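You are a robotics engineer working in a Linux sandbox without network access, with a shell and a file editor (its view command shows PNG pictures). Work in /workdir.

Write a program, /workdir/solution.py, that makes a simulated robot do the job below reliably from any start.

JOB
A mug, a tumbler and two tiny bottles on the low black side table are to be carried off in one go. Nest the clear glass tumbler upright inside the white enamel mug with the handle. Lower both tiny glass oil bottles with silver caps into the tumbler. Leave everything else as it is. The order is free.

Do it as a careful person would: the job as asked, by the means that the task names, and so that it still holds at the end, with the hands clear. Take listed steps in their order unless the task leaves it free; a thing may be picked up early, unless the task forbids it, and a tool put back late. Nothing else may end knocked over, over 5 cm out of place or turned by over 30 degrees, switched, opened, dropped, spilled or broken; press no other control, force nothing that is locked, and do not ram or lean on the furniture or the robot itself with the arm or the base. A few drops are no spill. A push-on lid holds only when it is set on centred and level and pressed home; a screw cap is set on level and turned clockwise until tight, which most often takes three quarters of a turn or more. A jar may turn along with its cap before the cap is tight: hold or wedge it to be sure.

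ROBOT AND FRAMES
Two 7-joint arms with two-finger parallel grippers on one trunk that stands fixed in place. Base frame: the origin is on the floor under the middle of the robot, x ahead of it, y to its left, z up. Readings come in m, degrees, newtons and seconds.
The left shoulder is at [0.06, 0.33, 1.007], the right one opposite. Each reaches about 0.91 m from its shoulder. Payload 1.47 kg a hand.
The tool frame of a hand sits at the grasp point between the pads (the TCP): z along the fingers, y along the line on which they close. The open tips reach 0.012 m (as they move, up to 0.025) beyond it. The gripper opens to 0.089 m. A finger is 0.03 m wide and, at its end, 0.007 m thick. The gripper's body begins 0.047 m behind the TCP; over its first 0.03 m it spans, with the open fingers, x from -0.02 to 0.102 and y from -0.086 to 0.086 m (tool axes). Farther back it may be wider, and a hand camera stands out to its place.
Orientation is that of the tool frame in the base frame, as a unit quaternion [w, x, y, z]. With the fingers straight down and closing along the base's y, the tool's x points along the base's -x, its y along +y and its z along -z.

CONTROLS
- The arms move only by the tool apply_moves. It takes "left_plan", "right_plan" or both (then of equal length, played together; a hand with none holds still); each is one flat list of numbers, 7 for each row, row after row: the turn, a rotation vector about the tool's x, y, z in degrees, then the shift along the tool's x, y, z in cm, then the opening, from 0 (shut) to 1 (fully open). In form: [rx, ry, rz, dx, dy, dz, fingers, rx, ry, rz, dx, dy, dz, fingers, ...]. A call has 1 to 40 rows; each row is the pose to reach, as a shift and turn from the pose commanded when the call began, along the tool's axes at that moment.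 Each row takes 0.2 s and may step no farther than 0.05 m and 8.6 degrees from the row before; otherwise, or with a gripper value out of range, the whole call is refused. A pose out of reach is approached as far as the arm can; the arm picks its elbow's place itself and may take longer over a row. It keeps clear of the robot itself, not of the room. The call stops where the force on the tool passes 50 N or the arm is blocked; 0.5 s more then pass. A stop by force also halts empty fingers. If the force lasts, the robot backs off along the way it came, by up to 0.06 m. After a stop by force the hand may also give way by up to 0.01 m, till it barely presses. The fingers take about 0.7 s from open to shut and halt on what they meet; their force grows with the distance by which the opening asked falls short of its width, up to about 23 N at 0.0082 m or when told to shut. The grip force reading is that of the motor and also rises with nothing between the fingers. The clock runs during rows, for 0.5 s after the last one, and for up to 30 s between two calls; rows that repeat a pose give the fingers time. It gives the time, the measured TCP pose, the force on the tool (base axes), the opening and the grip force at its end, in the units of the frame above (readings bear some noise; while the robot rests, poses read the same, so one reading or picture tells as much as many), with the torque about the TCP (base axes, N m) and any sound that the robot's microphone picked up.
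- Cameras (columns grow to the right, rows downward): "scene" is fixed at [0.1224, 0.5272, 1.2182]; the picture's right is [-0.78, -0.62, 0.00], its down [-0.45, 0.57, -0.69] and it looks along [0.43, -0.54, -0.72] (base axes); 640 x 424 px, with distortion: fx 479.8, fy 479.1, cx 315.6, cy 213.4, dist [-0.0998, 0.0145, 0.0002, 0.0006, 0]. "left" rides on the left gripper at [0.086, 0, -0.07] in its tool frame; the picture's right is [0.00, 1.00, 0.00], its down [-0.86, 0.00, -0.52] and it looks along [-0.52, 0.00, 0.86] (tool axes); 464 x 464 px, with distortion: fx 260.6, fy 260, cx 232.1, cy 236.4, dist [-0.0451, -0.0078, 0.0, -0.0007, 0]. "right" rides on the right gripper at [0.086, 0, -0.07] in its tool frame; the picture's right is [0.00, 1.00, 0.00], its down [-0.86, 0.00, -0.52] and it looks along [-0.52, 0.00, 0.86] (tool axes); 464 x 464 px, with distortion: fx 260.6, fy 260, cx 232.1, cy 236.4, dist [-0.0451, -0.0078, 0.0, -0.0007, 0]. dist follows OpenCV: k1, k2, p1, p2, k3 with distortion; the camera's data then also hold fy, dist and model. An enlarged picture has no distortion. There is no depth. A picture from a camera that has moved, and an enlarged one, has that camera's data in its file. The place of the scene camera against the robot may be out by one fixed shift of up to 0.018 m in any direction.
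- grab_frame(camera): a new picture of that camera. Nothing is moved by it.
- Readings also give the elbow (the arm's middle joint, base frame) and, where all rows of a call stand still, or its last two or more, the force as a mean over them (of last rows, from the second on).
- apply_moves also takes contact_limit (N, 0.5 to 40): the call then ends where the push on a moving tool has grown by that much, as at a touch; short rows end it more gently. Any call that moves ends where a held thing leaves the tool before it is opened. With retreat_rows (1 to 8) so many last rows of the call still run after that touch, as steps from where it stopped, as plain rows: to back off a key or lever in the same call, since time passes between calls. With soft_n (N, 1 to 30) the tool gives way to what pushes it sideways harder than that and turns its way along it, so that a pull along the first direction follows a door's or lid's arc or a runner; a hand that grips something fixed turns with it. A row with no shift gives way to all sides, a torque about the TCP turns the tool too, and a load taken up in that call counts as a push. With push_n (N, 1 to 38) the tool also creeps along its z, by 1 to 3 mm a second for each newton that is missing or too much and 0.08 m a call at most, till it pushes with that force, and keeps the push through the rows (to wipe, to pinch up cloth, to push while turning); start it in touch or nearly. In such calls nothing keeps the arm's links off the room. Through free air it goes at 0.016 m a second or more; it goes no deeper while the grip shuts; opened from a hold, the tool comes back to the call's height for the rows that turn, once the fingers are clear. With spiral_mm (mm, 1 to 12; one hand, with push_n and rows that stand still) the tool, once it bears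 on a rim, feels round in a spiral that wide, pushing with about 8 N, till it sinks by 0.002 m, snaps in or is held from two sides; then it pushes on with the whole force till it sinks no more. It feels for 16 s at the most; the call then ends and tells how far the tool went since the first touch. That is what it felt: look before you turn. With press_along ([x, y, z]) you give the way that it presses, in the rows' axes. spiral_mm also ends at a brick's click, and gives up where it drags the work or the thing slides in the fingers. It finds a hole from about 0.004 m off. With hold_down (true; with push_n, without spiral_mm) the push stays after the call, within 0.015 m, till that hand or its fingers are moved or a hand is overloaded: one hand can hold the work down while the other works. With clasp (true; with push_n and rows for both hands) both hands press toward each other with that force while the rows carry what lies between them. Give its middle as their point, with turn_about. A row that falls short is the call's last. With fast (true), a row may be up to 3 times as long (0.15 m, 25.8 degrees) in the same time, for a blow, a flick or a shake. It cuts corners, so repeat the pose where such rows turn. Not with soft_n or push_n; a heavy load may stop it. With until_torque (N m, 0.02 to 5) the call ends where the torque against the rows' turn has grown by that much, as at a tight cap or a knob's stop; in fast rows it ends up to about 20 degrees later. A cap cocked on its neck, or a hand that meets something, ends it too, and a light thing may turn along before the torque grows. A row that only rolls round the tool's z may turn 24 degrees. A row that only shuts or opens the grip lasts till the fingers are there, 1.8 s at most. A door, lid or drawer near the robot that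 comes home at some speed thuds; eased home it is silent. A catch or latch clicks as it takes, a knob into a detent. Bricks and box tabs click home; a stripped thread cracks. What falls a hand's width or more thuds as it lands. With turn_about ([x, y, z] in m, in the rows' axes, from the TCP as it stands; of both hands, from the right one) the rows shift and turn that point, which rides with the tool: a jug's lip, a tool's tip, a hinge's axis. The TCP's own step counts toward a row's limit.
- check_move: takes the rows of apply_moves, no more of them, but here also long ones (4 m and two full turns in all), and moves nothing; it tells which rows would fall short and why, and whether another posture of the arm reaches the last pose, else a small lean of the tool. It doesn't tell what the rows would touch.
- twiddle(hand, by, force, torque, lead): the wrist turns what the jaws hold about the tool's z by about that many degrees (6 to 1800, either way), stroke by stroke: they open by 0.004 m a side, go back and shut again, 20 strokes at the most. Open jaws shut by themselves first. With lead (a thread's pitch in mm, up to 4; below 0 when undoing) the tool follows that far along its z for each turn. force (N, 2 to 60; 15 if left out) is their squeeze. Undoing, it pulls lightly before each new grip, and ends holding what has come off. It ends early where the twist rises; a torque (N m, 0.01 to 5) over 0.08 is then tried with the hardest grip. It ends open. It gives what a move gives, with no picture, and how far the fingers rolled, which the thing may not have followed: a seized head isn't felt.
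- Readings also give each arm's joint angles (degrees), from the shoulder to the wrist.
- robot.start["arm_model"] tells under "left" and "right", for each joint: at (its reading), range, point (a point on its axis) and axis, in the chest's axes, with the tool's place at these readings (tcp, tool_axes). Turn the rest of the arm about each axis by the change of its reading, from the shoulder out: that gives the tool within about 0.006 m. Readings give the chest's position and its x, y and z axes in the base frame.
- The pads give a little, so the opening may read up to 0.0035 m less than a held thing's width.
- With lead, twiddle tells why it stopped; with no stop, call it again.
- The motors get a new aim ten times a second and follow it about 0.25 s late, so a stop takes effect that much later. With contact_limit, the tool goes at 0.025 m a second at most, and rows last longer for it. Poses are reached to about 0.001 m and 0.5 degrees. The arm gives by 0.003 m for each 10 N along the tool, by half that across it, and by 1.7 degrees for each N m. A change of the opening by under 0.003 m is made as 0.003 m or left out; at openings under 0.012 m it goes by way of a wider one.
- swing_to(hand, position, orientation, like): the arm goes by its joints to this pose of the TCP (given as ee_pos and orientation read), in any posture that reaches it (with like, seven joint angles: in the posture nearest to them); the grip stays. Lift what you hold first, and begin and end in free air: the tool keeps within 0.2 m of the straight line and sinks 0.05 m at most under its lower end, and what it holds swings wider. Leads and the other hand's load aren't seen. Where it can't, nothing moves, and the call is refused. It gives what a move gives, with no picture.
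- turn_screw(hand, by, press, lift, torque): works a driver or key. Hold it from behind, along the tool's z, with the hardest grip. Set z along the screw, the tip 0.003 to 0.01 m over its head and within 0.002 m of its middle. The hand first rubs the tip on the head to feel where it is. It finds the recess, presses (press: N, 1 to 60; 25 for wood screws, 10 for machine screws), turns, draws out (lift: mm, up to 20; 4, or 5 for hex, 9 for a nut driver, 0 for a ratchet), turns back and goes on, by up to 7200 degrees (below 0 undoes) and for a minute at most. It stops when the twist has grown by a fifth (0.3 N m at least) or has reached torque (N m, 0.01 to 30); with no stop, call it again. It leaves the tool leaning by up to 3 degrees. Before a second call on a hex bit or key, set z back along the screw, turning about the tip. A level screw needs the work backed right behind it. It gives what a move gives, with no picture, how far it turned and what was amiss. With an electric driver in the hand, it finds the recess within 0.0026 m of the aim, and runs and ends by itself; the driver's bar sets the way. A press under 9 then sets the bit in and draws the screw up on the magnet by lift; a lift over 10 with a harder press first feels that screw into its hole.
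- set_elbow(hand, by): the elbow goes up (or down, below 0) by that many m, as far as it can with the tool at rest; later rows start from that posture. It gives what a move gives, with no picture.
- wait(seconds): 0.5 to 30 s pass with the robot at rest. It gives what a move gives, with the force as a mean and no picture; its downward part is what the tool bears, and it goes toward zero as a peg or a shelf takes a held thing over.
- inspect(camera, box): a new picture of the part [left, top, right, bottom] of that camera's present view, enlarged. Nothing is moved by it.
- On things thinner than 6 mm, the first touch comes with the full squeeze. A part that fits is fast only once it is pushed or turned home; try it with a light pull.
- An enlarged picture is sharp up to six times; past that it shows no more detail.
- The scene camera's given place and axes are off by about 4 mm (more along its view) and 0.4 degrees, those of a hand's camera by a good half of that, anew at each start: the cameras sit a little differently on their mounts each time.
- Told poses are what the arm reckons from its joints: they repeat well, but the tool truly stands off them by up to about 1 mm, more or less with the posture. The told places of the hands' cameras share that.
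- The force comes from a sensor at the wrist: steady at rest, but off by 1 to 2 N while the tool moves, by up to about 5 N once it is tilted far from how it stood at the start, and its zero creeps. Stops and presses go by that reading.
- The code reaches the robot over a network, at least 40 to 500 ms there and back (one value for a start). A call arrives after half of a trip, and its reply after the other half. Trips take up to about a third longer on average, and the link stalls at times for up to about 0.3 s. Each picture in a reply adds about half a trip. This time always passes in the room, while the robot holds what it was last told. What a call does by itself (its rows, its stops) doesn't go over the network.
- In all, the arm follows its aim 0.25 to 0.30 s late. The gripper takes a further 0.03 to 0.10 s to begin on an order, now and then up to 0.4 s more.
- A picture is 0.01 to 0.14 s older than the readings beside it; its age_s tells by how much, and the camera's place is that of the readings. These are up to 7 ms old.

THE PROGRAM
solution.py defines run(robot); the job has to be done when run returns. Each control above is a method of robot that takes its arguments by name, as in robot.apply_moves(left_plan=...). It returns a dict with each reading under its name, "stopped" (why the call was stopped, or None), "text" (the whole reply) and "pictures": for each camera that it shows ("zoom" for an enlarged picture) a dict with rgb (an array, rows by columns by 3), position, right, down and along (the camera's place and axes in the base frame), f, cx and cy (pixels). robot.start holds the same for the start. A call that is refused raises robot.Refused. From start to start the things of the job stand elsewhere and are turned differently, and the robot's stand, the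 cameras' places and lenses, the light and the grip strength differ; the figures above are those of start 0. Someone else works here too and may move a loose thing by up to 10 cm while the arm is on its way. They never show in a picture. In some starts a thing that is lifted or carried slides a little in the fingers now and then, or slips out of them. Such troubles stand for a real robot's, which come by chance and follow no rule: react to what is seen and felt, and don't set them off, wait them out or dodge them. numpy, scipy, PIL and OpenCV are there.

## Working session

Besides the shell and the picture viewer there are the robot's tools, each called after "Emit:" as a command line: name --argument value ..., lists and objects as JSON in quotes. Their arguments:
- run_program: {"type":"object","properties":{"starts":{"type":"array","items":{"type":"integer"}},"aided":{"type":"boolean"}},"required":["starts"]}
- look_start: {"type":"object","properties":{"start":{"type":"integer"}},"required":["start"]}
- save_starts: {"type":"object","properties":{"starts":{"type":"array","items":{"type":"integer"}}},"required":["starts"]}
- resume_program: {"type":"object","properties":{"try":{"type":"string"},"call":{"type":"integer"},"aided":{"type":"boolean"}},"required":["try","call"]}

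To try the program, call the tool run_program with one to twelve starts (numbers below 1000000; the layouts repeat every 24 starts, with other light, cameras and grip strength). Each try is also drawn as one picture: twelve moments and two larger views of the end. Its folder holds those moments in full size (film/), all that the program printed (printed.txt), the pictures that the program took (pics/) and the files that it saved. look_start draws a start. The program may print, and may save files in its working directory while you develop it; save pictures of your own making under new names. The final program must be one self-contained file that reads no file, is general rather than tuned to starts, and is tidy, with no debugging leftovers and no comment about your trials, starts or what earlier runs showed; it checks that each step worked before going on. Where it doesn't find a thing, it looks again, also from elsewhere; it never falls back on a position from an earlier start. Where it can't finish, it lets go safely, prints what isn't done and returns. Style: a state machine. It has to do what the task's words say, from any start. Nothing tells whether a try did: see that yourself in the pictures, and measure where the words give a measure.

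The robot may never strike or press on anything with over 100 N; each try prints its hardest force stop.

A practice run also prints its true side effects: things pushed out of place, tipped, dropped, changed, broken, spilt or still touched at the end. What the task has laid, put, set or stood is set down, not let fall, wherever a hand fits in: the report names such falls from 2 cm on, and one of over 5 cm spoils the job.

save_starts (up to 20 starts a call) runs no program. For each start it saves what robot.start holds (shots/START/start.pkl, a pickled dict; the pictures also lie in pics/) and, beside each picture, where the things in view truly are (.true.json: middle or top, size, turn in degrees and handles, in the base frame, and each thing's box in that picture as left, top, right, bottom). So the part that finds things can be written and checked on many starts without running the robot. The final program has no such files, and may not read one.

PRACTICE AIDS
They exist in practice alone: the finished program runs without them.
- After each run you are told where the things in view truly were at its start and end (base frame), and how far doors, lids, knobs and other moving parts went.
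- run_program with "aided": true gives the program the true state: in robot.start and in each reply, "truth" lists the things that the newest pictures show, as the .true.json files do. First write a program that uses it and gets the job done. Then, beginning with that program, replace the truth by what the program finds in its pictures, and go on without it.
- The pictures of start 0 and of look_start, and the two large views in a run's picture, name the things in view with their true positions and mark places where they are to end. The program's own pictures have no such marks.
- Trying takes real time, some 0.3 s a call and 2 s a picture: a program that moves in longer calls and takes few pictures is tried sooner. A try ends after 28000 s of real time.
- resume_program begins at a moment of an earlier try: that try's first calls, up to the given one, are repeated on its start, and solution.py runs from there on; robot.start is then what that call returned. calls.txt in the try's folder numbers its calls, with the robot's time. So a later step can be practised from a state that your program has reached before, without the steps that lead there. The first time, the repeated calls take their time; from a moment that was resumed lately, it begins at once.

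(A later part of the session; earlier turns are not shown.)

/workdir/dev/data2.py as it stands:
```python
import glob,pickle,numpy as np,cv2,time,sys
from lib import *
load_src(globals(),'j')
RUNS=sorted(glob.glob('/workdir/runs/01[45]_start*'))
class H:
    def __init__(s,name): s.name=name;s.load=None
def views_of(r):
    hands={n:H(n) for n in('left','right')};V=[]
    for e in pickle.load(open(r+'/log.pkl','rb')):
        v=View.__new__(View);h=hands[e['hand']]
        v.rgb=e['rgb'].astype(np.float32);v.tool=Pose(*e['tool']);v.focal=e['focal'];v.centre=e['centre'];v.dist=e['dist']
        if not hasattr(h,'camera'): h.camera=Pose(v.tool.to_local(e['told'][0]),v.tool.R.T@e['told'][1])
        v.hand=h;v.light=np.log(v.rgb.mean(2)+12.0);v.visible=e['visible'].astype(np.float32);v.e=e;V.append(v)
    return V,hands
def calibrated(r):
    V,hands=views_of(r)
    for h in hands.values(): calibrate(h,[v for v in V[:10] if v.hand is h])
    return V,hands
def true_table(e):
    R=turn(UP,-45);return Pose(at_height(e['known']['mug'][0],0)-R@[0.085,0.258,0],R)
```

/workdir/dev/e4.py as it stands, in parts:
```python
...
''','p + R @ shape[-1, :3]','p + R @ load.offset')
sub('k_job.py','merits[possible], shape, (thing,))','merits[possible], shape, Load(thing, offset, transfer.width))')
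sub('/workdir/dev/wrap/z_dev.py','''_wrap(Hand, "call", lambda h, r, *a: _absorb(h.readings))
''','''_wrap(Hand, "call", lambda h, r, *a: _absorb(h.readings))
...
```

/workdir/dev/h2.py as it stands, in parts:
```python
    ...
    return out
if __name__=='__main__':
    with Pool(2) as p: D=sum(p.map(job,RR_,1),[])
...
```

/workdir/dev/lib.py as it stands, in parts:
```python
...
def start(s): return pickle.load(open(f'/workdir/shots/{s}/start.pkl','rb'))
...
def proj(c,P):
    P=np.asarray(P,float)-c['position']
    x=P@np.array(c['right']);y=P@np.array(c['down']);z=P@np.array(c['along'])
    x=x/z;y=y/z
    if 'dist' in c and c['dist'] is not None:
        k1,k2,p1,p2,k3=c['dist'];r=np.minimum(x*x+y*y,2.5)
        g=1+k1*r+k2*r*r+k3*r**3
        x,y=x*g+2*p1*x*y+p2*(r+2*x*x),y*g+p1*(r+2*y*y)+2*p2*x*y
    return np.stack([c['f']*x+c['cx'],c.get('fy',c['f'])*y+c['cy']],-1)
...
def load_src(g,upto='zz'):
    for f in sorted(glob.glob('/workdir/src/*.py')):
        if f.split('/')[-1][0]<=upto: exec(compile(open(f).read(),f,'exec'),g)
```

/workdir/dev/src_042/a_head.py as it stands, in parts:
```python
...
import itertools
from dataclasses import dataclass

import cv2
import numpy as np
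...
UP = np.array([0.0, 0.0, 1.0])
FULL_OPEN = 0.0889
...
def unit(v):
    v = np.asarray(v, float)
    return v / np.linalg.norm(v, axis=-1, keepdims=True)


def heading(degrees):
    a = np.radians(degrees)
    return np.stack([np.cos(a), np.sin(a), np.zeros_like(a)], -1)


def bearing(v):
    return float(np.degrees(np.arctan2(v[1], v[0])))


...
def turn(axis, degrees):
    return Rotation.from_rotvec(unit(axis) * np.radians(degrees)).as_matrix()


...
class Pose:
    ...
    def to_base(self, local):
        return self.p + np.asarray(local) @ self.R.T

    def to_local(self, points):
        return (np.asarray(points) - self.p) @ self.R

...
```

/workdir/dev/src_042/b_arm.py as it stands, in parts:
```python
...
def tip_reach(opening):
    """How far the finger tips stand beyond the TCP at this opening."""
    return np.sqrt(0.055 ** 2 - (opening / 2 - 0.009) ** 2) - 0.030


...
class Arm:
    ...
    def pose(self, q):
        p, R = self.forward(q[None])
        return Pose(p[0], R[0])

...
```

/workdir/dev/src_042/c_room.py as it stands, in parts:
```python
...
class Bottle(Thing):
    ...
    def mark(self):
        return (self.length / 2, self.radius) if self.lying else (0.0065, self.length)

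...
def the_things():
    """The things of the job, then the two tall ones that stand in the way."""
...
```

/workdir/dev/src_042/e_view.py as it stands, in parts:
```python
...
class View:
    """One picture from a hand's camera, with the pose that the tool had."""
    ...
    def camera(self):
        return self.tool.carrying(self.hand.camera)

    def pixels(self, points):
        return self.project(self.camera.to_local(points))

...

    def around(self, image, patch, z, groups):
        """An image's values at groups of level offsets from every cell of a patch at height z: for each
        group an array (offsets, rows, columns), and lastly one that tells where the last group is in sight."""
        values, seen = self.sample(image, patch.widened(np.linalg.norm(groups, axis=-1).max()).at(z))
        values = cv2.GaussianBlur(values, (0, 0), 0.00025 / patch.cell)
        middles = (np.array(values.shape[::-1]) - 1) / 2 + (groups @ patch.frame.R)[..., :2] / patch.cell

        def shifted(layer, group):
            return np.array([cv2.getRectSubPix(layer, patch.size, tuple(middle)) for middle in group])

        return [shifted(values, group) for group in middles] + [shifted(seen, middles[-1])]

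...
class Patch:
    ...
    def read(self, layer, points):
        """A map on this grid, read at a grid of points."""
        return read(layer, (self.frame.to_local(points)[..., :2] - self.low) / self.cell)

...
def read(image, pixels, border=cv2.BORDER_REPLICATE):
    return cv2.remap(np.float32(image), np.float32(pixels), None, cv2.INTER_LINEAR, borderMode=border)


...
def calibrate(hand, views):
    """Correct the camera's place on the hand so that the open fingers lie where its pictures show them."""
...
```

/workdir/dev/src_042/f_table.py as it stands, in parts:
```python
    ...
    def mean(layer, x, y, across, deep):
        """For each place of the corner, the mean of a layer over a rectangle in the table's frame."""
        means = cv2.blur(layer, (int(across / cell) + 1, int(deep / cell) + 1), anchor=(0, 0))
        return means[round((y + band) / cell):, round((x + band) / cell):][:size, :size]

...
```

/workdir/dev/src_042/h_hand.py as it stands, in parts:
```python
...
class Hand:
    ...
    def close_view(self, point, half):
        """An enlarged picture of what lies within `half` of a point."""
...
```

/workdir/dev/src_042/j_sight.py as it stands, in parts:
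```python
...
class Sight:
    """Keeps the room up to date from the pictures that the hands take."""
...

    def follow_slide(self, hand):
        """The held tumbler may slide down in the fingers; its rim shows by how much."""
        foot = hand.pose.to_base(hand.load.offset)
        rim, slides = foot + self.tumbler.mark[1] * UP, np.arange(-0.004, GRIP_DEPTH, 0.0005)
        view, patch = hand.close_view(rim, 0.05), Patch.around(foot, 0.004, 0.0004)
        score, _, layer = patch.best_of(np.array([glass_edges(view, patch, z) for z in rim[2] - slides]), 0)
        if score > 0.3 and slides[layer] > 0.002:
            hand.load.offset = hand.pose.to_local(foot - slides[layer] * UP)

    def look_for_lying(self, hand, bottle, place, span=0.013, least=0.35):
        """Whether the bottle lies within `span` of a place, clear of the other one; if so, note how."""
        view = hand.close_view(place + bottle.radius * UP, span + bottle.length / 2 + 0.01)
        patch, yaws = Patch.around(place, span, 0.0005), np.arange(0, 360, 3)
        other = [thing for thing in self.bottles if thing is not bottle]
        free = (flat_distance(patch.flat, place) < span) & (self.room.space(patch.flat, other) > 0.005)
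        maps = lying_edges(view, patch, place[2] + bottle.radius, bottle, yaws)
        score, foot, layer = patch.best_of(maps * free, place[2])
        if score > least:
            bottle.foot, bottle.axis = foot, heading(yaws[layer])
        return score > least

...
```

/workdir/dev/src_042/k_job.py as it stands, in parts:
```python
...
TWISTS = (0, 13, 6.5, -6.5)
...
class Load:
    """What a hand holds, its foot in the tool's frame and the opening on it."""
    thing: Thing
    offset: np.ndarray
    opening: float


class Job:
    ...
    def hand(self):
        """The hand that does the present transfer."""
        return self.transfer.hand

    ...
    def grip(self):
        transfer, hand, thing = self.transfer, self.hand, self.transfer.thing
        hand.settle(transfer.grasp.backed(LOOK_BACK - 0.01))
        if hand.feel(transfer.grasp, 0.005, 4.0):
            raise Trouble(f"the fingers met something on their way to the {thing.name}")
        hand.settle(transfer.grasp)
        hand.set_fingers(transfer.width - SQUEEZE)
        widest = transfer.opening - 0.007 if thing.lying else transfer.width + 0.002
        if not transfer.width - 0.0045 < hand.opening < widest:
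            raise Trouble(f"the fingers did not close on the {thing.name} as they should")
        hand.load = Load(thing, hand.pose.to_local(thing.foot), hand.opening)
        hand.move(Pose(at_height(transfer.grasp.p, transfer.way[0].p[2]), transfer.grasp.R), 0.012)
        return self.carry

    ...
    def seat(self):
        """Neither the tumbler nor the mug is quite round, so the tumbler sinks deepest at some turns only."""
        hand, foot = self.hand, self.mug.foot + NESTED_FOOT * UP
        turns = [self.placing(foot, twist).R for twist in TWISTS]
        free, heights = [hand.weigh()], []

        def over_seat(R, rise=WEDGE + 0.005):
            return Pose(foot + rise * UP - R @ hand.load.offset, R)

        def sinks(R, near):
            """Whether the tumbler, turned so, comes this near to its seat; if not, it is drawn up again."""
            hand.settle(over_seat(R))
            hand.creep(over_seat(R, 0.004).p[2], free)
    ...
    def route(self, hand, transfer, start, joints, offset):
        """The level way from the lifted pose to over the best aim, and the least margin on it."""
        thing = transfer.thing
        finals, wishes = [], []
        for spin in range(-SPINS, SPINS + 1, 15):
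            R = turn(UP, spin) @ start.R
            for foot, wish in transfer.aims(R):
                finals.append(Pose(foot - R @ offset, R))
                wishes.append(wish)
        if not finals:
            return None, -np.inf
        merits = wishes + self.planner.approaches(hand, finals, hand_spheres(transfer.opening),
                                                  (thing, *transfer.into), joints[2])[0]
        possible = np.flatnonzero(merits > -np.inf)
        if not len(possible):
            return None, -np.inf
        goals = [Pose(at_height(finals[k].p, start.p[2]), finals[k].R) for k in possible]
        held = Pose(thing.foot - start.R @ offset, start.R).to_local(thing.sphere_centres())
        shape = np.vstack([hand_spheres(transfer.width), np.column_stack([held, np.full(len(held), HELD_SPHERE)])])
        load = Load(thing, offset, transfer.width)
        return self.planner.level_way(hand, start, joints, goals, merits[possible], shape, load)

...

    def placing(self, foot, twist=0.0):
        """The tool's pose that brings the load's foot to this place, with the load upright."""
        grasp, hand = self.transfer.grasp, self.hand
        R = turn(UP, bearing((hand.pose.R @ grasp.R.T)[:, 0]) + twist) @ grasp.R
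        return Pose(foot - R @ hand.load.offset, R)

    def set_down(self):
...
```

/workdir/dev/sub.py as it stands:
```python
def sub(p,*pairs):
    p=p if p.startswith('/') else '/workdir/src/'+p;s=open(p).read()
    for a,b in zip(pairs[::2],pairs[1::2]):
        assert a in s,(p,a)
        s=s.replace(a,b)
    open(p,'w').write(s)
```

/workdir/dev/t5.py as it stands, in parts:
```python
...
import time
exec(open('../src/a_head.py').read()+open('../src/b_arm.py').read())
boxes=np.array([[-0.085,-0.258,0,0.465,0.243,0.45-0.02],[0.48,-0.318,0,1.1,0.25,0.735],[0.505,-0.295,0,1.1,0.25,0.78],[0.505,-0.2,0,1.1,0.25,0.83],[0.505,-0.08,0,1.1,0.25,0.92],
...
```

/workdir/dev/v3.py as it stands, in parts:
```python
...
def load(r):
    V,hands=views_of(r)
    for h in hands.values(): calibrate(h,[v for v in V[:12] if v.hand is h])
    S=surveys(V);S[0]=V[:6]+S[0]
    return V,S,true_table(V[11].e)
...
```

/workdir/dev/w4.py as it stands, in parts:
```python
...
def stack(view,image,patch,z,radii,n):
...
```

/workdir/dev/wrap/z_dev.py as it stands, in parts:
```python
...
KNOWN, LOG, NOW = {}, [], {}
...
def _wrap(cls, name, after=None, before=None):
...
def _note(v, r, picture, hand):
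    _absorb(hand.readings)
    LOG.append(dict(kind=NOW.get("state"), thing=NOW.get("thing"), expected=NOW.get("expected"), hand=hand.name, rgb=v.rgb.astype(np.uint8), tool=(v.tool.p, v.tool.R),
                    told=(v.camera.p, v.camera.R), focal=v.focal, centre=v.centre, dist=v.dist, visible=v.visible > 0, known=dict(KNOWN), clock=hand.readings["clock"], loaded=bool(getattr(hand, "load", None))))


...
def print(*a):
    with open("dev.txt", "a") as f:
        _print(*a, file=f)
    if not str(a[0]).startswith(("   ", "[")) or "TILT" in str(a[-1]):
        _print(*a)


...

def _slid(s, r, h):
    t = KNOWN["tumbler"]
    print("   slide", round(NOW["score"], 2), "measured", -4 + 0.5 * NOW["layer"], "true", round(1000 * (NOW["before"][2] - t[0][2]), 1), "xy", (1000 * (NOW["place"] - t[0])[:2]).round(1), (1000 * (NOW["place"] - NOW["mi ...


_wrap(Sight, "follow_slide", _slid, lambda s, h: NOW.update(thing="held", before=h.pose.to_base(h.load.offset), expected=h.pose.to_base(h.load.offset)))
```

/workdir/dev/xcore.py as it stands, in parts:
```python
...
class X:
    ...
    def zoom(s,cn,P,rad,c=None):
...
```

```bash
cd /workdir/dev; cat > held0.py <<'EOF'
import json,sys,pickle,glob
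from lib import *
from PIL import Image
load_src(globals(),'j')
from data2 import views_of
class H:
    name='left';opening=FULL_OPEN
told=Pose(np.array([0.086,0,-0.07]),Rotation.from_matrix(np.array([[0,1,0],[-0.857,0,-0.515],[-0.515,0,0.857]]).T).as_matrix())
out=[]
def pack(v,tag,**k):
    out.append(dict(tag=tag,rgb=v.rgb.astype(np.uint8),visible=v.visible>0,tool=(v.tool.p,v.tool.R),cam=(v.hand.camera.p,v.hand.camera.R),focal=v.focal,centre=v.centre,dist=v.dist,**k))
for r in sorted(glob.glob('/workdir/runs/03[5-9]_*')+glob.glob('/workdir/runs/04*')):
    tag=r[14:].replace('_start','s')
    if glob.glob(r+'/log.pkl'):
        V,hands=views_of(r)
        for h in hands.values(): calibrate(h,[v for v in V[:12] if v.hand is h and v.dist.any()])
        for v in V:
            if v.e['thing']=='held' and v.e['loaded'] and v.focal[0]<430 and not v.dist.any(): pack(v,tag,true=v.e['known']['tumbler'],expected=v.e['expected'],kind=v.e['kind'])
        continue
    h=H();h.camera=told
    def view(f):
        j=json.load(open(f));j['rgb']=np.array(Image.open(f[:-4]+'png').convert('RGB'))
        Rc=Rotation.from_matrix(np.stack([j[a] for a in('right','down','along')],1)).as_matrix()
        Rt=Rc@told.R.T;h.pose=Pose(np.array(j['position'])-Rt@told.p,Rt)
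        return View(j,h)
    try: calibrate(h,[view(f) for f in sorted(glob.glob(r+'/pics/*left.json'))[:6]])
    except Trouble as e: print(tag,e);continue
    h.opening=0.079
    for f in sorted(glob.glob(r+'/pics/*zoom.json')):
        j=json.load(open(f))
        if j['f']<430 and j['cy']<140: pack(view(f),tag+'/'+f[-13:-10])
    print(tag,(1000*(h.camera.p-told.p)).round(1),len(out))
pickle.dump(out,open('/tmp/held.pkl','wb'))
EOF
python3 held0.py
```

```text
037s312 [-3.7 -0.2  4.1] 24
037s313 [ 1.4  1.  -1.8] 27
037s315 [-1.6  0.3  2.3] 31
037s317 [ 3.  -0.1 -4.2] 34
037s318 [-1.9 -0.9  4.8] 37
037s320 [-2.3  0.3 -2.7] 41
037s321 [-0.1  0.3 -1.2] 46
037s322 [-1.1 -3.6  1.8] 49
037s327 [-2.2 -1.7  1.4] 53
037s328 [-0.5 -1.4  2.2] 57
037s330 [-0.8  4.4 -1.2] 57
037s334 [1.  2.  1.8] 63
039s330 [-0.7  4.4 -1.2] 68
042s336 [-2.   1.8  4. ] 83
042s339 [-0.3  0.2 -1.1] 87
042s341 [-1.3  1.4 -0.5] 94
042s343 [-1.4 -1.2  1.1] 98
042s345 [-2.5  0.4 -1.1] 101
042s347 [1.  1.1 1.8] 106
042s349 [-2.3 -1.1 -1.2] 112
042s350 [-1.2  0.3  1.2] 115
042s352 [ 2.5 -2.1  0.9] 119
042s354 [-0.  -1.2 -0.1] 126
042s356 [ 0.3  0.5 -2.5] 132
042s359 [-0.8  0.7  0.8] 135
```

```bash
cd /workdir/dev; cat > held1.py <<'EOF'
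import json,sys,pickle,glob,time
from lib import *
from PIL import Image
from multiprocessing import Pool
load_src(globals(),'j')
D=pickle.load(open('/tmp/held.pkl','rb'))
class H: pass
def mk(d):
    v=View.__new__(View);v.rgb=d['rgb'].astype(np.float32);v.visible=d['visible'].astype(np.float32);v.tool=Pose(*d['tool']);v.hand=H();v.hand.camera=Pose(*d['cam'])
    v.focal,v.centre,v.dist=d['focal'],d['centre'],d['dist'];v.light=np.log(v.rgb.mean(2)+12);return v
def edge_field(v,s1,s2,knee):
    gy,gx=np.gradient(cv2.GaussianBlur(v.light,(0,0),s1))
    f=np.dstack([gx*gx-gy*gy,2*gx*gy])/(gx*gx+gy*gy+knee**2)[...,None]
    return cv2.GaussianBlur(f,(0,0),s2)
def trace(v,field,curves):
    px=v.pixels(curves);t=unit(np.roll(px,1,-2)-np.roll(px,-1,-2))
    f=read(field,px,cv2.BORDER_CONSTANT)
    return (f[...,0]*(t[...,1]**2-t[...,0]**2)-2*f[...,1]*t[...,0]*t[...,1]).mean(-1)
def fit(v,s1=1.0,s2=2.0,knee=0.02,radii=(0.0388,),mask=False):
    field=edge_field(v,s1,s2,knee)
    if mask: field*=v.visible[...,None]
    R=v.tool.R;side=unit(R[:,1]*[1,1,0]);ahead=np.cross(side,-UP)*1
    ahead=ahead*np.sign(ahead@R[:,0])
    rim=v.tool.to_base([0,0,tip_reach(0.079)])+0.023*UP
    X,Y,Z=np.meshgrid(np.arange(-10,10.1,1),np.arange(-1.5,1.6,1),np.arange(-6,23.1,1),indexing='ij')
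    G=np.column_stack([X.ravel(),Y.ravel(),Z.ravel()]);C=rim+G/1000@np.array([ahead,side,-UP])
    leans=np.arange(-10,10.1,1.25)
    S=np.array([np.mean([trace(v,field,C[:,None]+r*heading(np.arange(0,360,6.))@turn(side,a).T) for r in radii],0) for a in leans])
    a,k=np.unravel_index(S.argmax(),S.shape)
    far=np.abs(G[:,2]-G[k,2])>6
    return S.max(),S[:,far].max(),leans[a],G[k],C[k],turn(side,leans[a])
if __name__=='__main__':
    def job(i):
        return [fit(mk(D[i]),**kw) for kw in KW]
    KW=[dict(),dict(radii=(0.0375,0.0401),s2=1.5)]
    t=time.time()
    with Pool(2) as p: RES=p.map(job,range(len(D)))
    print(time.time()-t)
    for d,rs in zip(D,RES):
        s=''
        for sc,far,a,g,c,Rl in rs:
            s+=f' | {sc:.2f} {far:.2f} lean {a:5.1f} {g[0]:3.0f} {g[1]:4.1f} {g[2]:3.0f}'
            if 'true' in d: s+=f' err {(1000*(c-0.046*Rl[:,2]-d["true"][0]-0.046*UP)).round().astype(int)}'
        print(d['tag'],s,d['true'][1] if 'true' in d else '')
EOF
python3 held1.py
```

```text
88.19907999038696
036s254  | 0.63 0.42 lean  -1.2   1  1.5   3 err [0 0 2] | 0.56 0.34 lean  -2.5  -1  1.5   4 err [3 1 2] 2
036s254  | 0.63 0.45 lean  -1.2   2  1.5   3 err [-1  0  2] | 0.60 0.42 lean  -1.2   1  0.5   3 err [0 0 2] 2
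036s254  | 0.63 0.47 lean  -1.2   4  0.5   2 err [-2 -2  3] | 0.58 0.38 lean  -1.2   1  0.5   3 err [1 0 2] 2
036s254  | 0.65 0.47 lean  -1.2   2  1.5   3 err [-1  0  2] | 0.58 0.41 lean  -1.2   1  0.5   3 err [1 0 2] 2
036s254  | 0.65 0.46 lean  -1.2   2  1.5   3 err [-1  0  2] | 0.59 0.40 lean  -1.2   1  0.5   3 err [0 0 2] 1
036s254  | 0.64 0.41 lean  -1.2   2  1.5   3 err [-2  1  3] | 0.58 0.39 lean  -1.2   1  0.5   3 err [0 0 3] 2
036s254  | 0.67 0.49 lean  -2.5   2  1.5   8 err [-1  1  2] | 0.60 0.45 lean  -2.5   2  0.5   8 err [0 0 2] 2
036s288  | 0.70 0.56 lean  -1.2   0 -0.5   0 err [0 0 1] | 0.68 0.52 lean   0.0   0  0.5   0 err [2 1 1] 0
036s288  | 0.69 0.51 lean  -1.2   0 -0.5   0 err [ 0 -1  1] | 0.63 0.46 lean   0.0   0  0.5   0 err [2 0 1] 0
036s288  | 0.65 0.44 lean   0.0  -2  0.5   1 err [ 1 -2 -1] | 0.60 0.43 lean   0.0   0  0.5   0 err [2 0 0] 0
036s289  | 0.72 0.55 lean   0.0   0 -0.5  10 err [2 1 2] | 0.67 0.51 lean   0.0  -2 -0.5  11 err [1 0 1] 2
036s294  | 0.69 0.53 lean  -1.2   1 -0.5   0 err [1 0 0] | 0.60 0.46 lean  -1.2  -1  0.5   1 err [ 0  2 -1] 0
036s294  | 0.68 0.55 lean  -1.2   1 -0.5   1 err [ 1 -1  0] | 0.59 0.45 lean  -2.5   0  0.5   2 err [-1  1 -1] 0
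036s294  | 0.69 0.54 lean   0.0   0 -0.5   1 err [1 0 1] | 0.61 0.47 lean  -1.2  -1  0.5   2 err [0 2 0] 0
036s294  | 0.66 0.51 lean  -1.2   1  0.5   2 err [0 0 0] | 0.57 0.45 lean  -2.5  -2 -0.5   4 err [-1  4 -2] 0
036s294  | 0.67 0.52 lean  -1.2   1  0.5   2 err [0 0 0] | 0.57 0.44 lean  -2.5   0  0.5   3 err [-1  2 -1] 0
036s294  | 0.70 0.58 lean   0.0   1 -0.5   1 err [ 0 -1  2] | 0.61 0.47 lean  -2.5  -2 -0.5   4 err [ 0  4 -1] 0
036s294  | 0.65 0.51 lean  -1.2   1  0.5   2 err [0 0 0] | 0.55 0.47 lean  -2.5  -2 -0.5   4 err [-1  4 -2] 0
036s302  | 0.67 0.55 lean  -1.2   0  0.5   0 err [1 0 0] | 0.62 0.47 lean  -1.2  -3 -0.5   2 err [-2 -2 -2] 0
036s302  | 0.65 0.56 lean   0.0  -2  0.5   0 err [ 0 -1  1] | 0.60 0.46 lean  -1.2  -3  0.5   2 err [-1 -2 -1] 0
036s302  | 0.62 0.51 lean   1.2  -1  0.5   0 err [1 1 0] | 0.57 0.44 lean   0.0  -1  0.5   1 err [ 1  0 -1] 0
037s312/050  | 0.73 0.58 lean   0.0   2  0.5  -1 | 0.69 0.51 lean   0.0   0  0.5   0 
037s312/076  | 0.70 0.52 lean   0.0  -1  0.5   0 | 0.61 0.48 lean   0.0   0  0.5   0 
037s312/120  | 0.67 0.52 lean   1.2   0  0.5  -1 | 0.60 0.47 lean   0.0   0  0.5   0 
037s313/054  | 0.70 0.49 lean  -1.2   1 -0.5   1 | 0.61 0.45 lean  -1.2   0  0.5   1 
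037s313/083  | 0.70 0.53 lean  -1.2   1 -0.5   1 | 0.62 0.48 lean  -1.2   0  0.5   1 
037s313/127  | 0.69 0.50 lean  -1.2   1 -0.5   1 | 0.61 0.45 lean  -1.2   0  0.5   1 
037s315/055  | 0.72 0.55 lean  -1.2   3  0.5  -1 | 0.63 0.48 lean   0.0   1  0.5   0 
037s315/083  | 0.67 0.45 lean  -1.2   1 -0.5   0 | 0.59 0.39 lean   0.0   1  0.5   0 
037s315/104  | 0.65 0.44 lean   0.0   0  0.5   0 | 0.57 0.38 lean   0.0   1  0.5   0 
037s315/150  | 0.66 0.46 lean  -2.5   1  0.5   0 | 0.57 0.41 lean  -1.2   1 -0.5   0 
037s317/089  | 0.69 0.54 lean  -2.5   0 -0.5   1 | 0.61 0.50 lean  -1.2   1 -0.5   0 
037s317/114  | 0.72 0.58 lean   0.0   0 -0.5   0 | 0.62 0.50 lean  -1.2  -1  0.5   1 
037s317/157  | 0.71 0.56 lean   0.0   0 -0.5   0 | 0.61 0.48 lean  -1.2   0  0.5   1 
037s318/050  | 0.67 0.50 lean  -1.2   0 -0.5   0 | 0.59 0.45 lean  -1.2  -2  0.5   1 
037s318/076  | 0.67 0.49 lean   0.0  -1 -0.5   0 | 0.59 0.42 lean  -1.2  -2  0.5   1 
037s318/121  | 0.68 0.49 lean   0.0  -1 -0.5   0 | 0.59 0.42 lean  -1.2  -1 -0.5   1 
037s320/049  | 0.70 0.60 lean  -1.2   2 -0.5   2 | 0.64 0.48 lean  -1.2   2 -0.5   2 
037s320/074  | 0.69 0.61 lean  -1.2   2 -0.5   2 | 0.60 0.49 lean  -1.2   2 -0.5   2 
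037s320/092  | 0.70 0.63 lean  -1.2   2 -0.5   2 | 0.60 0.52 lean  -1.2   2 -0.5   2 
037s320/136  | 0.71 0.53 lean  -1.2   2 -0.5   2 | 0.61 0.45 lean  -1.2   2 -0.5   2 
037s321/054  | 0.75 0.61 lean  -1.2   2  0.5  -1 | 0.68 0.50 lean  -1.2   0  0.5   0 
037s321/079  | 0.73 0.60 lean  -1.2   2  0.5  -1 | 0.68 0.48 lean  -1.2   0  0.5   0 
037s321/108  | 0.73 0.60 lean  -1.2   2  0.5  -1 | 0.68 0.49 lean  -1.2   0  0.5   0 
037s321/139  | 0.71 0.53 lean  -1.2   1 -0.5   0 | 0.61 0.45 lean  -1.2  -1  0.5   1 
037s321/185  | 0.72 0.54 lean  -1.2   1 -0.5   0 | 0.62 0.46 lean  -1.2   0  0.5   0 
037s322/054  | 0.66 0.32 lean   0.0   0 -0.5   1 | 0.61 0.27 lean  -1.2  -2 -0.5   2 
037s322/082  | 0.66 0.31 lean   0.0   0 -0.5   1 | 0.58 0.26 lean   0.0  -3 -0.5   2 
037s322/125  | 0.65 0.29 lean   0.0   0 -0.5   1 | 0.60 0.30 lean   0.0  -2  0.5   2 
037s327/054  | 0.72 0.57 lean   1.2  -3 -0.5   7 | 0.63 0.52 lean   1.2  -2 -0.5   6 
037s327/080  | 0.73 0.55 lean   1.2  -3 -0.5   7 | 0.64 0.51 lean   1.2  -2 -0.5   6 
037s327/102  | 0.74 0.59 lean   2.5  -2  0.5   5 | 0.63 0.49 lean  -1.2  -2 -0.5   7 
037s327/146  | 0.74 0.61 lean   2.5  -2  0.5   5 | 0.63 0.53 lean   1.2  -2  0.5   6 
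037s328/049  | 0.74 0.60 lean  -1.2   2 -0.5   7 | 0.63 0.50 lean  -1.2   0 -0.5   8 
037s328/078  | 0.72 0.51 lean  -1.2   2 -0.5   7 | 0.62 0.44 lean  -1.2   0 -0.5   8 
037s328/116  | 0.68 0.50 lean  -1.2   2 -0.5   7 | 0.57 0.43 lean  -1.2   0 -0.5   8 
037s328/130  | 0.69 0.56 lean  -1.2   2 -0.5  14 | 0.59 0.44 lean  -1.2   0 -0.5  15 
037s334/081  | 0.71 0.56 lean   0.0   0 -0.5   0 | 0.65 0.51 lean  -1.2   0  0.5   1 
037s334/109  | 0.71 0.59 lean  -1.2   1 -0.5   0 | 0.64 0.51 lean  -1.2   0 -0.5   1 
037s334/139  | 0.69 0.55 lean  -1.2   2 -0.5   0 | 0.61 0.46 lean  -1.2   0 -0.5   1 
037s334/168  | 0.71 0.49 lean  -1.2  -1 -0.5   1 | 0.61 0.48 lean  -1.2   1 -0.5   0 
037s334/186  | 0.72 0.53 lean   0.0   0 -0.5   0 | 0.62 0.46 lean  -1.2   0  0.5   1 
037s334/229  | 0.69 0.54 lean  -1.2   2 -0.5   0 | 0.63 0.48 lean  -1.2   0 -0.5   1 
039s330/048  | 0.72 0.61 lean   0.0  -1 -0.5   7 | 0.64 0.52 lean  -1.2  -1  0.5   8 
039s330/074  | 0.72 0.57 lean   0.0  -1 -0.5   7 | 0.63 0.48 lean  -1.2  -1 -0.5   8 
039s330/111  | 0.71 0.54 lean   0.0  -1 -0.5   7 | 0.64 0.50 lean   0.0   1 -0.5   6 
039s330/134  | 0.72 0.54 lean   0.0  -1 -0.5   7 | 0.60 0.47 lean   0.0   1 -0.5   6 
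039s330/179  | 0.70 0.56 lean   1.2   0 -0.5   6 | 0.61 0.45 lean  -1.2  -1  0.5   8 
040s330  | 0.71 0.49 lean  -1.2   0 -0.5   1 err [ 0 -1  0] | 0.60 0.46 lean   0.0   0  0.5   0 err [ 0 -2  1] 1
040s330  | 0.69 0.53 lean   1.2   0 -0.5   0 err [ 1 -2  2] | 0.60 0.48 lean   1.2   0  0.5   0 err [ 0 -2  2] 1
040s330  | 0.70 0.51 lean   0.0   1 -0.5   0 err [ 1 -2  2] | 0.61 0.44 lean   0.0  -1 -0.5   1 err [0 0 1] 0
040s330  | 0.67 0.52 lean  -1.2   0 -0.5   1 err [0 0 0] | 0.60 0.50 lean   1.2   0  0.5   0 err [ 1 -3  1] 1
040s330  | 0.69 0.51 lean   1.2   0 -0.5   0 err [ 1 -2  2] | 0.61 0.46 lean   0.0  -2 -0.5   2 err [0 0 0] 1
040s330  | 0.69 0.53 lean   0.0   1 -0.5   0 err [ 1 -2  1] | 0.61 0.44 lean   0.0  -1 -0.5   1 err [ 0 -1  0] 0
040s330  | 0.70 0.50 lean   1.2  -1 -0.5   0 err [ 1 -1  1] | 0.60 0.44 lean   0.0  -1 -0.5   1 err [1 0 0] 0
041s330  | 0.72 0.56 lean  -2.5   0 -1.5   1 err [1 1 0] | 0.66 0.50 lean  -1.2  -1 -0.5   1 err [0 1 0] 0
041s330  | 0.72 0.62 lean   0.0   0 -1.5   0 err [ 1 -1  1] | 0.67 0.51 lean  -1.2  -1 -0.5   1 err [0 1 0] 1
041s330  | 0.73 0.56 lean   0.0   0 -1.5   0 err [ 0 -1  0] | 0.65 0.49 lean   0.0   0 -0.5   0 err [-1 -1  0] 0
042s336/049  | 0.71 0.58 lean   1.2   1 -0.5  -1 | 0.67 0.49 lean   0.0   1  0.5   0 
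042s336/077  | 0.70 0.51 lean   0.0   0 -0.5   0 | 0.64 0.46 lean   0.0   1  0.5   0 
042s336/105  | 0.70 0.48 lean   0.0   0 -0.5   0 | 0.61 0.46 lean   0.0   1  0.5   0 
042s336/138  | 0.70 0.50 lean   0.0   0 -0.5   0 | 0.62 0.47 lean   0.0   1  0.5   0 
042s336/180  | 0.68 0.51 lean  -1.2   2 -0.5   0 | 0.61 0.47 lean   0.0   1  0.5   0 
042s339/056  | 0.70 0.55 lean  -2.5  -2 -0.5   2 | 0.68 0.50 lean  -1.2  -1 -0.5   0 
042s339/084  | 0.69 0.53 lean  -1.2   0 -1.5   0 | 0.65 0.50 lean   0.0  -1 -0.5   0 
042s339/106  | 0.68 0.49 lean  -3.8  -2 -0.5   2 | 0.63 0.46 lean  -1.2  -1 -0.5   0 
042s339/154  | 0.69 0.51 lean  -2.5  -1 -0.5   1 | 0.61 0.46 lean  -1.2  -1 -0.5   0 
042s341/048  | 0.72 0.58 lean  -1.2   1  0.5  -1 | 0.66 0.52 lean  -1.2  -2  0.5   1 
042s341/078  | 0.72 0.51 lean  -1.2  -3  0.5   1 | 0.61 0.48 lean  -1.2  -1  0.5   0 
042s341/101  | 0.69 0.53 lean   0.0  -1  0.5  -1 | 0.62 0.47 lean  -1.2  -1  0.5   0 
042s341/142  | 0.68 0.47 lean   0.0  -1  0.5  -1 | 0.62 0.42 lean  -1.2  -1  0.5   0 
042s341/179  | 0.67 0.48 lean   0.0  -2  0.5   0 | 0.59 0.42 lean  -1.2  -1  0.5   0 
042s341/202  | 0.70 0.51 lean  -1.2   0 -0.5   0 | 0.65 0.48 lean  -1.2  -1  0.5   0 
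042s341/241  | 0.67 0.47 lean   1.2  -1  0.5  -1 | 0.59 0.42 lean  -1.2  -1  0.5   0 
042s343/167  | 0.74 0.42 lean  -6.2   5 -0.5  -2 | 0.65 0.35 lean  -7.5   5  0.5  -1 
042s343/195  | 0.70 0.45 lean  -6.2   8 -0.5   0 | 0.61 0.39 lean  -6.2   6  0.5   1 
042s343/216  | 0.71 0.53 lean  -8.8   5  0.5   3 | 0.65 0.43 lean  -5.0   6  0.5   1 
042s343/230  | 0.72 0.48 lean  -6.2   8 -0.5   0 | 0.60 0.38 lean  -6.2   6  0.5   1 
042s345/057  | 0.72 0.51 lean  -2.5   1  0.5   1 | 0.60 0.46 lean  -1.2  -1 -0.5   2 
042s345/083  | 0.71 0.47 lean  -2.5   0 -0.5   2 | 0.60 0.44 lean  -1.2  -1 -0.5   2 
042s345/126  | 0.72 0.49 lean  -1.2  -2 -0.5   2 | 0.61 0.44 lean  -1.2   0 -0.5   1 
042s347/053  | 0.68 0.29 lean   0.0   1  0.5   0 | 0.62 0.25 lean  -1.2  -2  0.5   1 
042s347/077  | 0.68 0.30 lean   0.0   0  0.5   0 | 0.62 0.25 lean   0.0  -1  0.5   1 
042s347/111  | 0.68 0.26 lean   0.0   0  0.5   0 | 0.60 0.22 lean   0.0  -2  0.5   1 
042s347/137  | 0.65 0.24 lean   0.0   1  0.5   0 | 0.55 0.24 lean   0.0   0  0.5   0 
042s347/183  | 0.65 0.25 lean   0.0   0  0.5   0 | 0.59 0.23 lean   0.0  -2  0.5   1 
042s349/049  | 0.72 0.59 lean   0.0   2  0.5  -2 | 0.68 0.50 lean   0.0   0  0.5  -1 
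042s349/075  | 0.71 0.56 lean   0.0  -1 -0.5  -1 | 0.67 0.52 lean   0.0   0  0.5  -1 
042s349/099  | 0.70 0.53 lean   1.2  -1 -0.5  -1 | 0.65 0.47 lean   0.0  -1  0.5   0 
042s349/131  | 0.72 0.59 lean   1.2   0 -0.5  -2 | 0.66 0.51 lean   0.0   0  0.5  -1 
042s349/154  | 0.70 0.53 lean   0.0  -2  0.5   0 | 0.66 0.54 lean   0.0   0  0.5  -1 
042s349/199  | 0.67 0.53 lean   1.2  -1 -0.5  -1 | 0.63 0.45 lean   0.0  -1  0.5   0 
042s350/052  | 0.75 0.57 lean  -2.5   1 -0.5   0 | 0.69 0.49 lean  -1.2  -1  0.5   1 
042s350/082  | 0.76 0.51 lean  -2.5   1 -0.5   0 | 0.64 0.46 lean  -1.2   0  0.5   0 
042s350/125  | 0.68 0.48 lean   0.0   0  0.5   0 | 0.61 0.46 lean   0.0   1  0.5   0 
042s352/049  | 0.71 0.54 lean   0.0   0  0.5   0 | 0.65 0.47 lean   0.0  -2  0.5   1 
042s352/077  | 0.67 0.60 lean   0.0   2 -0.5  -1 | 0.61 0.48 lean   0.0  -1  0.5   1 
042s352/097  | 0.67 0.54 lean   0.0   0  0.5   0 | 0.61 0.47 lean   0.0  -2  0.5   1 
042s352/147  | 0.67 0.51 lean   0.0   0  0.5   0 | 0.60 0.43 lean   0.0  -1 -0.5   1 
042s354/054  | 0.71 0.56 lean   0.0   0  0.5   0 | 0.65 0.49 lean  -1.2   0  0.5   1 
042s354/084  | 0.71 0.55 lean   0.0   0 -0.5   0 | 0.64 0.50 lean  -1.2   0  0.5   1 
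042s354/107  | 0.71 0.56 lean   0.0   0 -0.5   0 | 0.63 0.48 lean  -1.2   0  0.5   1 
042s354/149  | 0.72 0.54 lean   0.0   0 -0.5   0 | 0.63 0.50 lean  -1.2   0  0.5   1 
042s354/181  | 0.72 0.58 lean   1.2   0 -0.5   0 | 0.63 0.50 lean   0.0   0  0.5   1 
042s354/204  | 0.72 0.53 lean   0.0   0 -0.5   0 | 0.64 0.47 lean  -1.2   0  0.5   1 
042s354/245  | 0.71 0.55 lean   1.2   0 -0.5   0 | 0.60 0.44 lean  -1.2  -2  0.5   2 
042s356/053  | 0.69 0.57 lean   0.0   1  0.5   0 | 0.65 0.48 lean  -1.2  -2  0.5   2 
042s356/077  | 0.71 0.58 lean   0.0   1  0.5   0 | 0.64 0.50 lean  -1.2  -1  0.5   2 
042s356/106  | 0.69 0.58 lean  -3.8  -3  0.5   4 | 0.63 0.47 lean  -1.2  -2  0.5   2 
042s356/134  | 0.66 0.51 lean  -2.5  -1 -0.5   2 | 0.60 0.44 lean  -1.2  -1  0.5   2 
042s356/157  | 0.69 0.56 lean  -3.8  -3  0.5   4 | 0.62 0.45 lean  -1.2  -2  0.5   2 
042s356/200  | 0.69 0.54 lean  -2.5  -3  0.5   3 | 0.64 0.47 lean  -1.2  -2  0.5   2 
042s359/085  | 0.68 0.60 lean   0.0   2  0.5  -1 | 0.68 0.50 lean  -1.2  -1  0.5   1 
042s359/114  | 0.68 0.51 lean  -2.5  -2  0.5   2 | 0.67 0.49 lean  -1.2  -1  0.5   1 
042s359/158  | 0.66 0.50 lean  -1.2  -3  0.5   2 | 0.63 0.47 lean  -1.2  -1  0.5   1 
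```

```bash
cd /workdir/dev; cat > e.py <<'EOF'
from sub import sub
sub('e_view.py',
'''    def around(self, image, patch, z, groups):
''',
'''    @cached_property
    def edges(self):
        """At each pixel, the slope of the light with its angle doubled, so both sides of a line agree."""
        down, right = np.gradient(cv2.GaussianBlur(self.light, (0, 0), 1.0))
        doubled = np.dstack([right ** 2 - down ** 2, 2 * right * down])
        return cv2.GaussianBlur(doubled / (right ** 2 + down ** 2 + 0.02 ** 2)[..., None], (0, 0), 1.5)

    def traces(self, loops):
        """How well each of these closed curves (curves, points, 3) runs along edges, from -1 to 1."""
        px = self.pixels(loops)
        right, down = np.moveaxis(unit(np.roll(px, 1, 1) - np.roll(px, -1, 1)), 2, 0)
        across = np.dstack([down ** 2 - right ** 2, -2 * right * down])
        return (read(self.edges, px, cv2.BORDER_CONSTANT) * across).sum(2).mean(1)

    def around(self, image, patch, z, groups):
''')
sub('a_head.py','from dataclasses import dataclass\n','from dataclasses import dataclass\nfrom functools import cached_property\n')
s=open('/workdir/src/j_sight.py').read()
a=s.index('    def follow_slide');b=s.index('    def look_for_lying')
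s=s[:a]+'''    def follow_tumbler(self, hand):
        """The held tumbler may slide down in the fingers or lean between them; its rim shows how.
        What differs by less than the rim can tell is left as it was."""
        load, pads, height = hand.load, np.array([0.0, 1.0, 0.0]), self.tumbler.mark[1]
        rim, axes = load.offset + height * load.axis, np.array([np.cross(pads, load.axis), pads, load.axis])
        view = hand.close_view(hand.pose.to_base(rim), 0.05)
        shifts = 0.001 * np.array(list(itertools.product(range(-10, 11), (-1.5, -0.5, 0.5, 1.5), range(-23, 7))))
        middles, leans = (rim + shifts @ axes)[:, None], np.linspace(-10, 10, 17)
        circles = np.multiply.outer((0.0375, 0.0401), heading(np.arange(0, 360, 6.0))) @ axes
        fits = np.mean([[view.traces(hand.pose.to_base(middles + circle @ turn(pads, lean).T)) for lean in leans]
                        for circle in circles], 0)
        lean, shift = (values[k] for values, k in zip((leans, shifts), np.unravel_index(fits.argmax(), fits.shape)))
        if fits.max() > 0.45:
            load.axis = turn(pads, lean if abs(lean) > 3 else 0) @ load.axis
            load.offset = rim + (shift * (np.abs(shift) > [0.0035, 0.002, 0.0025])) @ axes - height * load.axis

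'''+s[b:]
open('/workdir/src/j_sight.py','w').write(s)
sub('k_job.py',
'follow_slide','follow_tumbler',
'''    """What a hand holds, its foot in the tool's frame and the opening on it."""
    thing: Thing
    offset: np.ndarray
''','''    """What a hand holds, its foot and its upward axis in the tool's frame, and the opening on it."""
    thing: Thing
    offset: np.ndarray
    axis: np.ndarray
''',
'Load(thing, hand.pose.to_local(thing.foot), hand.opening)','Load(thing, hand.pose.to_local(thing.foot), UP @ hand.pose.R, hand.opening)',
'Load(thing, offset, transfer.width)','Load(thing, offset, UP @ start.R, transfer.width)',
'''        turns = [self.placing(foot, twist).R for twist in TWISTS]
''','''        turns = [turn(UP, twist) @ hand.pose.R for twist in TWISTS]
''',
'''            return Pose(foot + rise * UP - R @ hand.load.offset, R)
''','''            return self.placing(foot + rise * UP, R)
''',
'''    def placing(self, foot, twist=0.0):
        """The tool's pose that brings the load's foot to this place, with the load upright."""
        grasp, hand = self.transfer.grasp, self.hand
        R = turn(UP, bearing((hand.pose.R @ grasp.R.T)[:, 0]) + twist) @ grasp.R
        return Pose(foot - R @ hand.load.offset, R)
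''','''    def placing(self, foot, R=None):
        """The tool's pose, nearest to the axes R or to its present ones, that stands the load upright at this place."""
        load, R = self.hand.load, self.hand.pose.R if R is None else R
        R = Rotation.from_rotvec(np.cross(R @ load.axis, UP)).as_matrix() @ R
        return Pose(foot - R @ load.offset, R)
''')
s=open('/workdir/dev/wrap/z_dev.py').read()
a=s.index('def _slid(')
s=s[:a]+'''def _slid(s, r, h):
    t, L = KNOWN["tumbler"], h.load
    middle = h.pose.to_base(L.offset + 0.046 * L.axis)
    print("   held offset", (1000 * NOW["before"]).round(1), "->", (1000 * L.offset).round(1), "axis", L.axis.round(3), "believed tilt", np.degrees(np.arccos((h.pose.R @ L.axis)[2])).round(1), "true tilt", t[1], "middle err", (1000 * (middle - t[0] - 0.046 * UP)).round(1))


_wrap(Sight, "follow_tumbler", _slid, lambda s, h: NOW.update(thing="held", before=h.load.offset, expected=h.pose.to_base(h.load.offset)))
'''
open('/workdir/dev/wrap/z_dev.py','w').write(s)
EOF
PYTHONPATH=. python3 e.py; grep -n "follow_slide\|Load(" *.py wrap/*.py | grep -v "^solution_\|^e.py"; grep -n "placing(" ../src/*.py
cat > held2.py <<'EOF'
from held1 import *
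class L: pass
class S: 
    tumbler=the_things()[1]
def job(i):
    d=D[i];v=mk(d);h=v.hand;h.pose=v.tool;h.close_view=lambda *a:v;h.load=L()
    h.load.axis=UP@v.tool.R;o=h.load.offset=np.array([0,0,tip_reach(0.079)])+(0.023-0.092)*h.load.axis;a=h.load.axis
    t=time.time();Sight.follow_tumbler(S,h)
    return d['tag'],(1000*(h.load.offset-o)).round(1),np.degrees(np.arcsin(np.cross(a,h.load.axis)[1])).round(1),round(time.time()-t,1)
with Pool(2) as p: R=p.map(job,range(len(D)))
print(*[r for r in R if np.abs(r[1]).max()>0.05],sep='\n');print(len(R))
EOF
python3 held2.py
```

```text
e4.py:17:sub('k_job.py','merits[possible], shape, (thing,))','merits[possible], shape, Load(thing, offset, transfer.width))')
fake.py:57:Sight.follow_slide=lambda *a:None
../src/k_job.py:198:        hand, mouth = self.hand, self.placing(self.mug.top - 0.010 * UP)
../src/k_job.py:215:            return self.placing(foot + rise * UP, R)
../src/k_job.py:249:        floor = self.placing(transfer.aims(hand.pose.R)[0][0])
../src/k_job.py:511:    def placing(self, foot, R=None):
../src/k_job.py:520:        down = self.placing(at_height(hand.pose.to_base(hand.load.offset), TABLE_TOP))
('036s254', array([0.8, 0. , 3.9]), np.float64(0.0), 0.9)
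('036s254', array([0.6, 0. , 2.9]), np.float64(0.0), 0.8)
('036s254', array([ 0.8, -0. ,  3.9]), np.float64(0.0), 0.9)
('036s254', array([ 0.6, -0. ,  2.9]), np.float64(0.0), 1.0)
('036s254', array([0.6, 0. , 2.9]), np.float64(0.0), 1.0)
('036s254', array([ 0.6, -0. ,  2.9]), np.float64(0.0), 0.8)
('036s254', array([1.9, 0.1, 8.8]), np.float64(0.0), 0.7)
('036s289', array([-0. , -0.1, 11. ]), np.float64(0.0), 0.7)
('036s294', array([0., 0., 3.]), np.float64(0.0), 0.8)
('036s294', array([ 0., -0.,  3.]), np.float64(0.0), 0.8)
('036s294', array([-0.,  0.,  3.]), np.float64(0.0), 0.8)
('037s327/054', array([-1.2,  0. ,  5.9]), np.float64(0.0), 0.8)
('037s327/080', array([-1.3,  0. ,  5.9]), np.float64(0.0), 1.0)
('037s327/102', array([-1. ,  0. ,  4.9]), np.float64(0.0), 0.8)
('037s327/146', array([-1.3,  0. ,  5.9]), np.float64(0.0), 0.8)
('037s328/049', array([0., 0., 8.]), np.float64(0.0), 0.8)
('037s328/078', array([0., 0., 8.]), np.float64(0.0), 0.8)
('037s328/116', array([0., 0., 7.]), np.float64(0.0), 0.8)
('037s328/130', array([-0. , -0.1, 15. ]), np.float64(0.0), 0.8)
('039s330/048', array([0., 0., 8.]), np.float64(0.0), 0.8)
('039s330/074', array([0., 0., 8.]), np.float64(0.0), 1.0)
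('039s330/111', array([0.1, 0. , 6. ]), np.float64(0.0), 0.8)
('039s330/134', array([0.1, 0. , 8. ]), np.float64(0.0), 0.8)
('039s330/179', array([-0.,  0.,  7.]), np.float64(0.0), 0.8)
('042s343/167', array([-7. ,  0. , -0.7]), np.float64(-7.5), 0.8)
('042s343/195', array([-4. ,  0. , -0.5]), np.float64(-6.2), 0.8)
('042s343/216', array([-2. ,  0. , -0.4]), np.float64(-5.0), 0.8)
('042s343/230', array([-4. ,  0. , -0.5]), np.float64(-6.2), 0.8)
('042s352/077', array([-4.,  0.,  3.]), np.float64(0.0), 0.9)
135
```

```bash
cd /workdir/dev; sed -i 's/Sight.follow_slide/Sight.follow_tumbler/' fake.py; cat > held3.py <<'EOF'
from held1 import *
shifts = 0.001 * np.array(list(itertools.product(range(-10, 11), (-1.5, -0.5, 0.5, 1.5), range(-23, 7))));leans=np.linspace(-10,10,17)
def job(i):
    v=mk(D[i]);axis=UP@v.tool.R;pads=np.array([0,1.,0]);rim=np.array([0,0,tip_reach(0.079)])+0.023*axis
    axes=np.array([np.cross(pads,axis),pads,axis]);middles=(rim+shifts@axes)[:,None]
    circles = np.multiply.outer((0.0375, 0.0401), heading(np.arange(0, 360, 6.0))) @ axes
    return np.mean([[v.traces(v.tool.to_base(middles + c @ turn(pads, l).T)) for l in leans] for c in circles], 0)
with Pool(2) as p: F=p.map(job,range(len(D)))
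pickle.dump(F,open('/tmp/heldfits.pkl','wb'))
for wx,wl in((0,0),(0.005,0.005),(0.01,0.01),(0.015,0.01),(0.015,0.015),(0.02,0.02)):
    R=[]
    for d,f in zip(D,F):
        g=f-wx*1000*np.abs(shifts[:,0])-wl*np.abs(leans)[:,None]
        a,k=np.unravel_index(g.argmax(),g.shape);R.append((leans[a],*(1000*shifts[k]),g.max()))
    R=np.array(R);odd=np.array(['s343' in d['tag'] for d in D])
    print(wx,wl,'lean',np.unique(R[~odd,0],return_counts=True),'x',np.unique(R[~odd,1],return_counts=True),'least',R[:,4].min().round(2));print('   343',R[odd].round(2).tolist())
EOF
python3 held3.py
```

```text
0 0 lean (array([-2.5 , -1.25,  0.  ,  1.25]), array([ 7, 79, 39,  6])) x (array([-2., -1.,  0.,  1.,  2.,  3.,  4.]), array([ 6, 16, 47, 35, 22,  4,  1])) least 0.55
   343 [[-7.5, -5.0, 0.5, 1.0, 0.65], [-6.25, -6.0, 0.5, -1.0, 0.62], [-5.0, -6.0, 0.5, -1.0, 0.62], [-6.25, -6.0, 0.5, -1.0, 0.58]]
0.005 0.005 lean (array([-2.5 , -1.25,  0.  ,  1.25]), array([ 4, 60, 62,  5])) x (array([-2., -1.,  0.,  1.,  2.,  3.]), array([ 5, 20, 59, 33, 13,  1])) least 0.52
   343 [[-7.5, -5.0, 0.5, 1.0, 0.59], [-6.25, -6.0, 0.5, -1.0, 0.56], [-5.0, -6.0, 0.5, -1.0, 0.57], [-6.25, -6.0, 0.5, -1.0, 0.52]]
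0.01 0.01 lean (array([-2.5 , -1.25,  0.  ,  1.25]), array([ 3, 55, 68,  5])) x (array([-2., -1.,  0.,  1.,  2.]), array([ 3, 20, 66, 31, 11])) least 0.46
   343 [[-7.5, -5.0, 0.5, 1.0, 0.53], [-6.25, -6.0, 0.5, -1.0, 0.5], [-5.0, -6.0, 0.5, -1.0, 0.51], [-5.0, -6.0, 0.5, -1.0, 0.46]]
0.015 0.01 lean (array([-2.5 , -1.25,  0.  ,  1.25]), array([ 4, 54, 67,  6])) x (array([-2., -1.,  0.,  1.,  2.]), array([ 2, 16, 82, 26,  5])) least 0.44
   343 [[-7.5, -5.0, 0.5, 1.0, 0.5], [-6.25, -6.0, 0.5, -1.0, 0.47], [-5.0, -6.0, 0.5, -1.0, 0.48], [-7.5, -4.0, 1.5, -3.0, 0.44]]
0.015 0.015 lean (array([-2.5 , -1.25,  0.  ,  1.25]), array([ 1, 47, 80,  3])) x (array([-2., -1.,  0.,  1.,  2.]), array([ 2, 23, 78, 22,  6])) least 0.41
   343 [[-7.5, -5.0, 0.5, 1.0, 0.47], [-6.25, -6.0, 0.5, -1.0, 0.43], [-5.0, -6.0, 0.5, -1.0, 0.46], [-5.0, -6.0, 0.5, -1.0, 0.41]]
0.02 0.02 lean (array([-2.5 , -1.25,  0.  ,  1.25]), array([ 1, 34, 94,  2])) x (array([-2., -1.,  0.,  1.,  2.]), array([ 3, 23, 85, 14,  6])) least 0.37
   343 [[0.0, 0.0, -0.5, 3.0, 0.43], [0.0, 1.0, 0.5, -1.0, 0.4], [-3.75, -4.0, 0.5, -1.0, 0.42], [0.0, 0.0, 0.5, -1.0, 0.37]]
```

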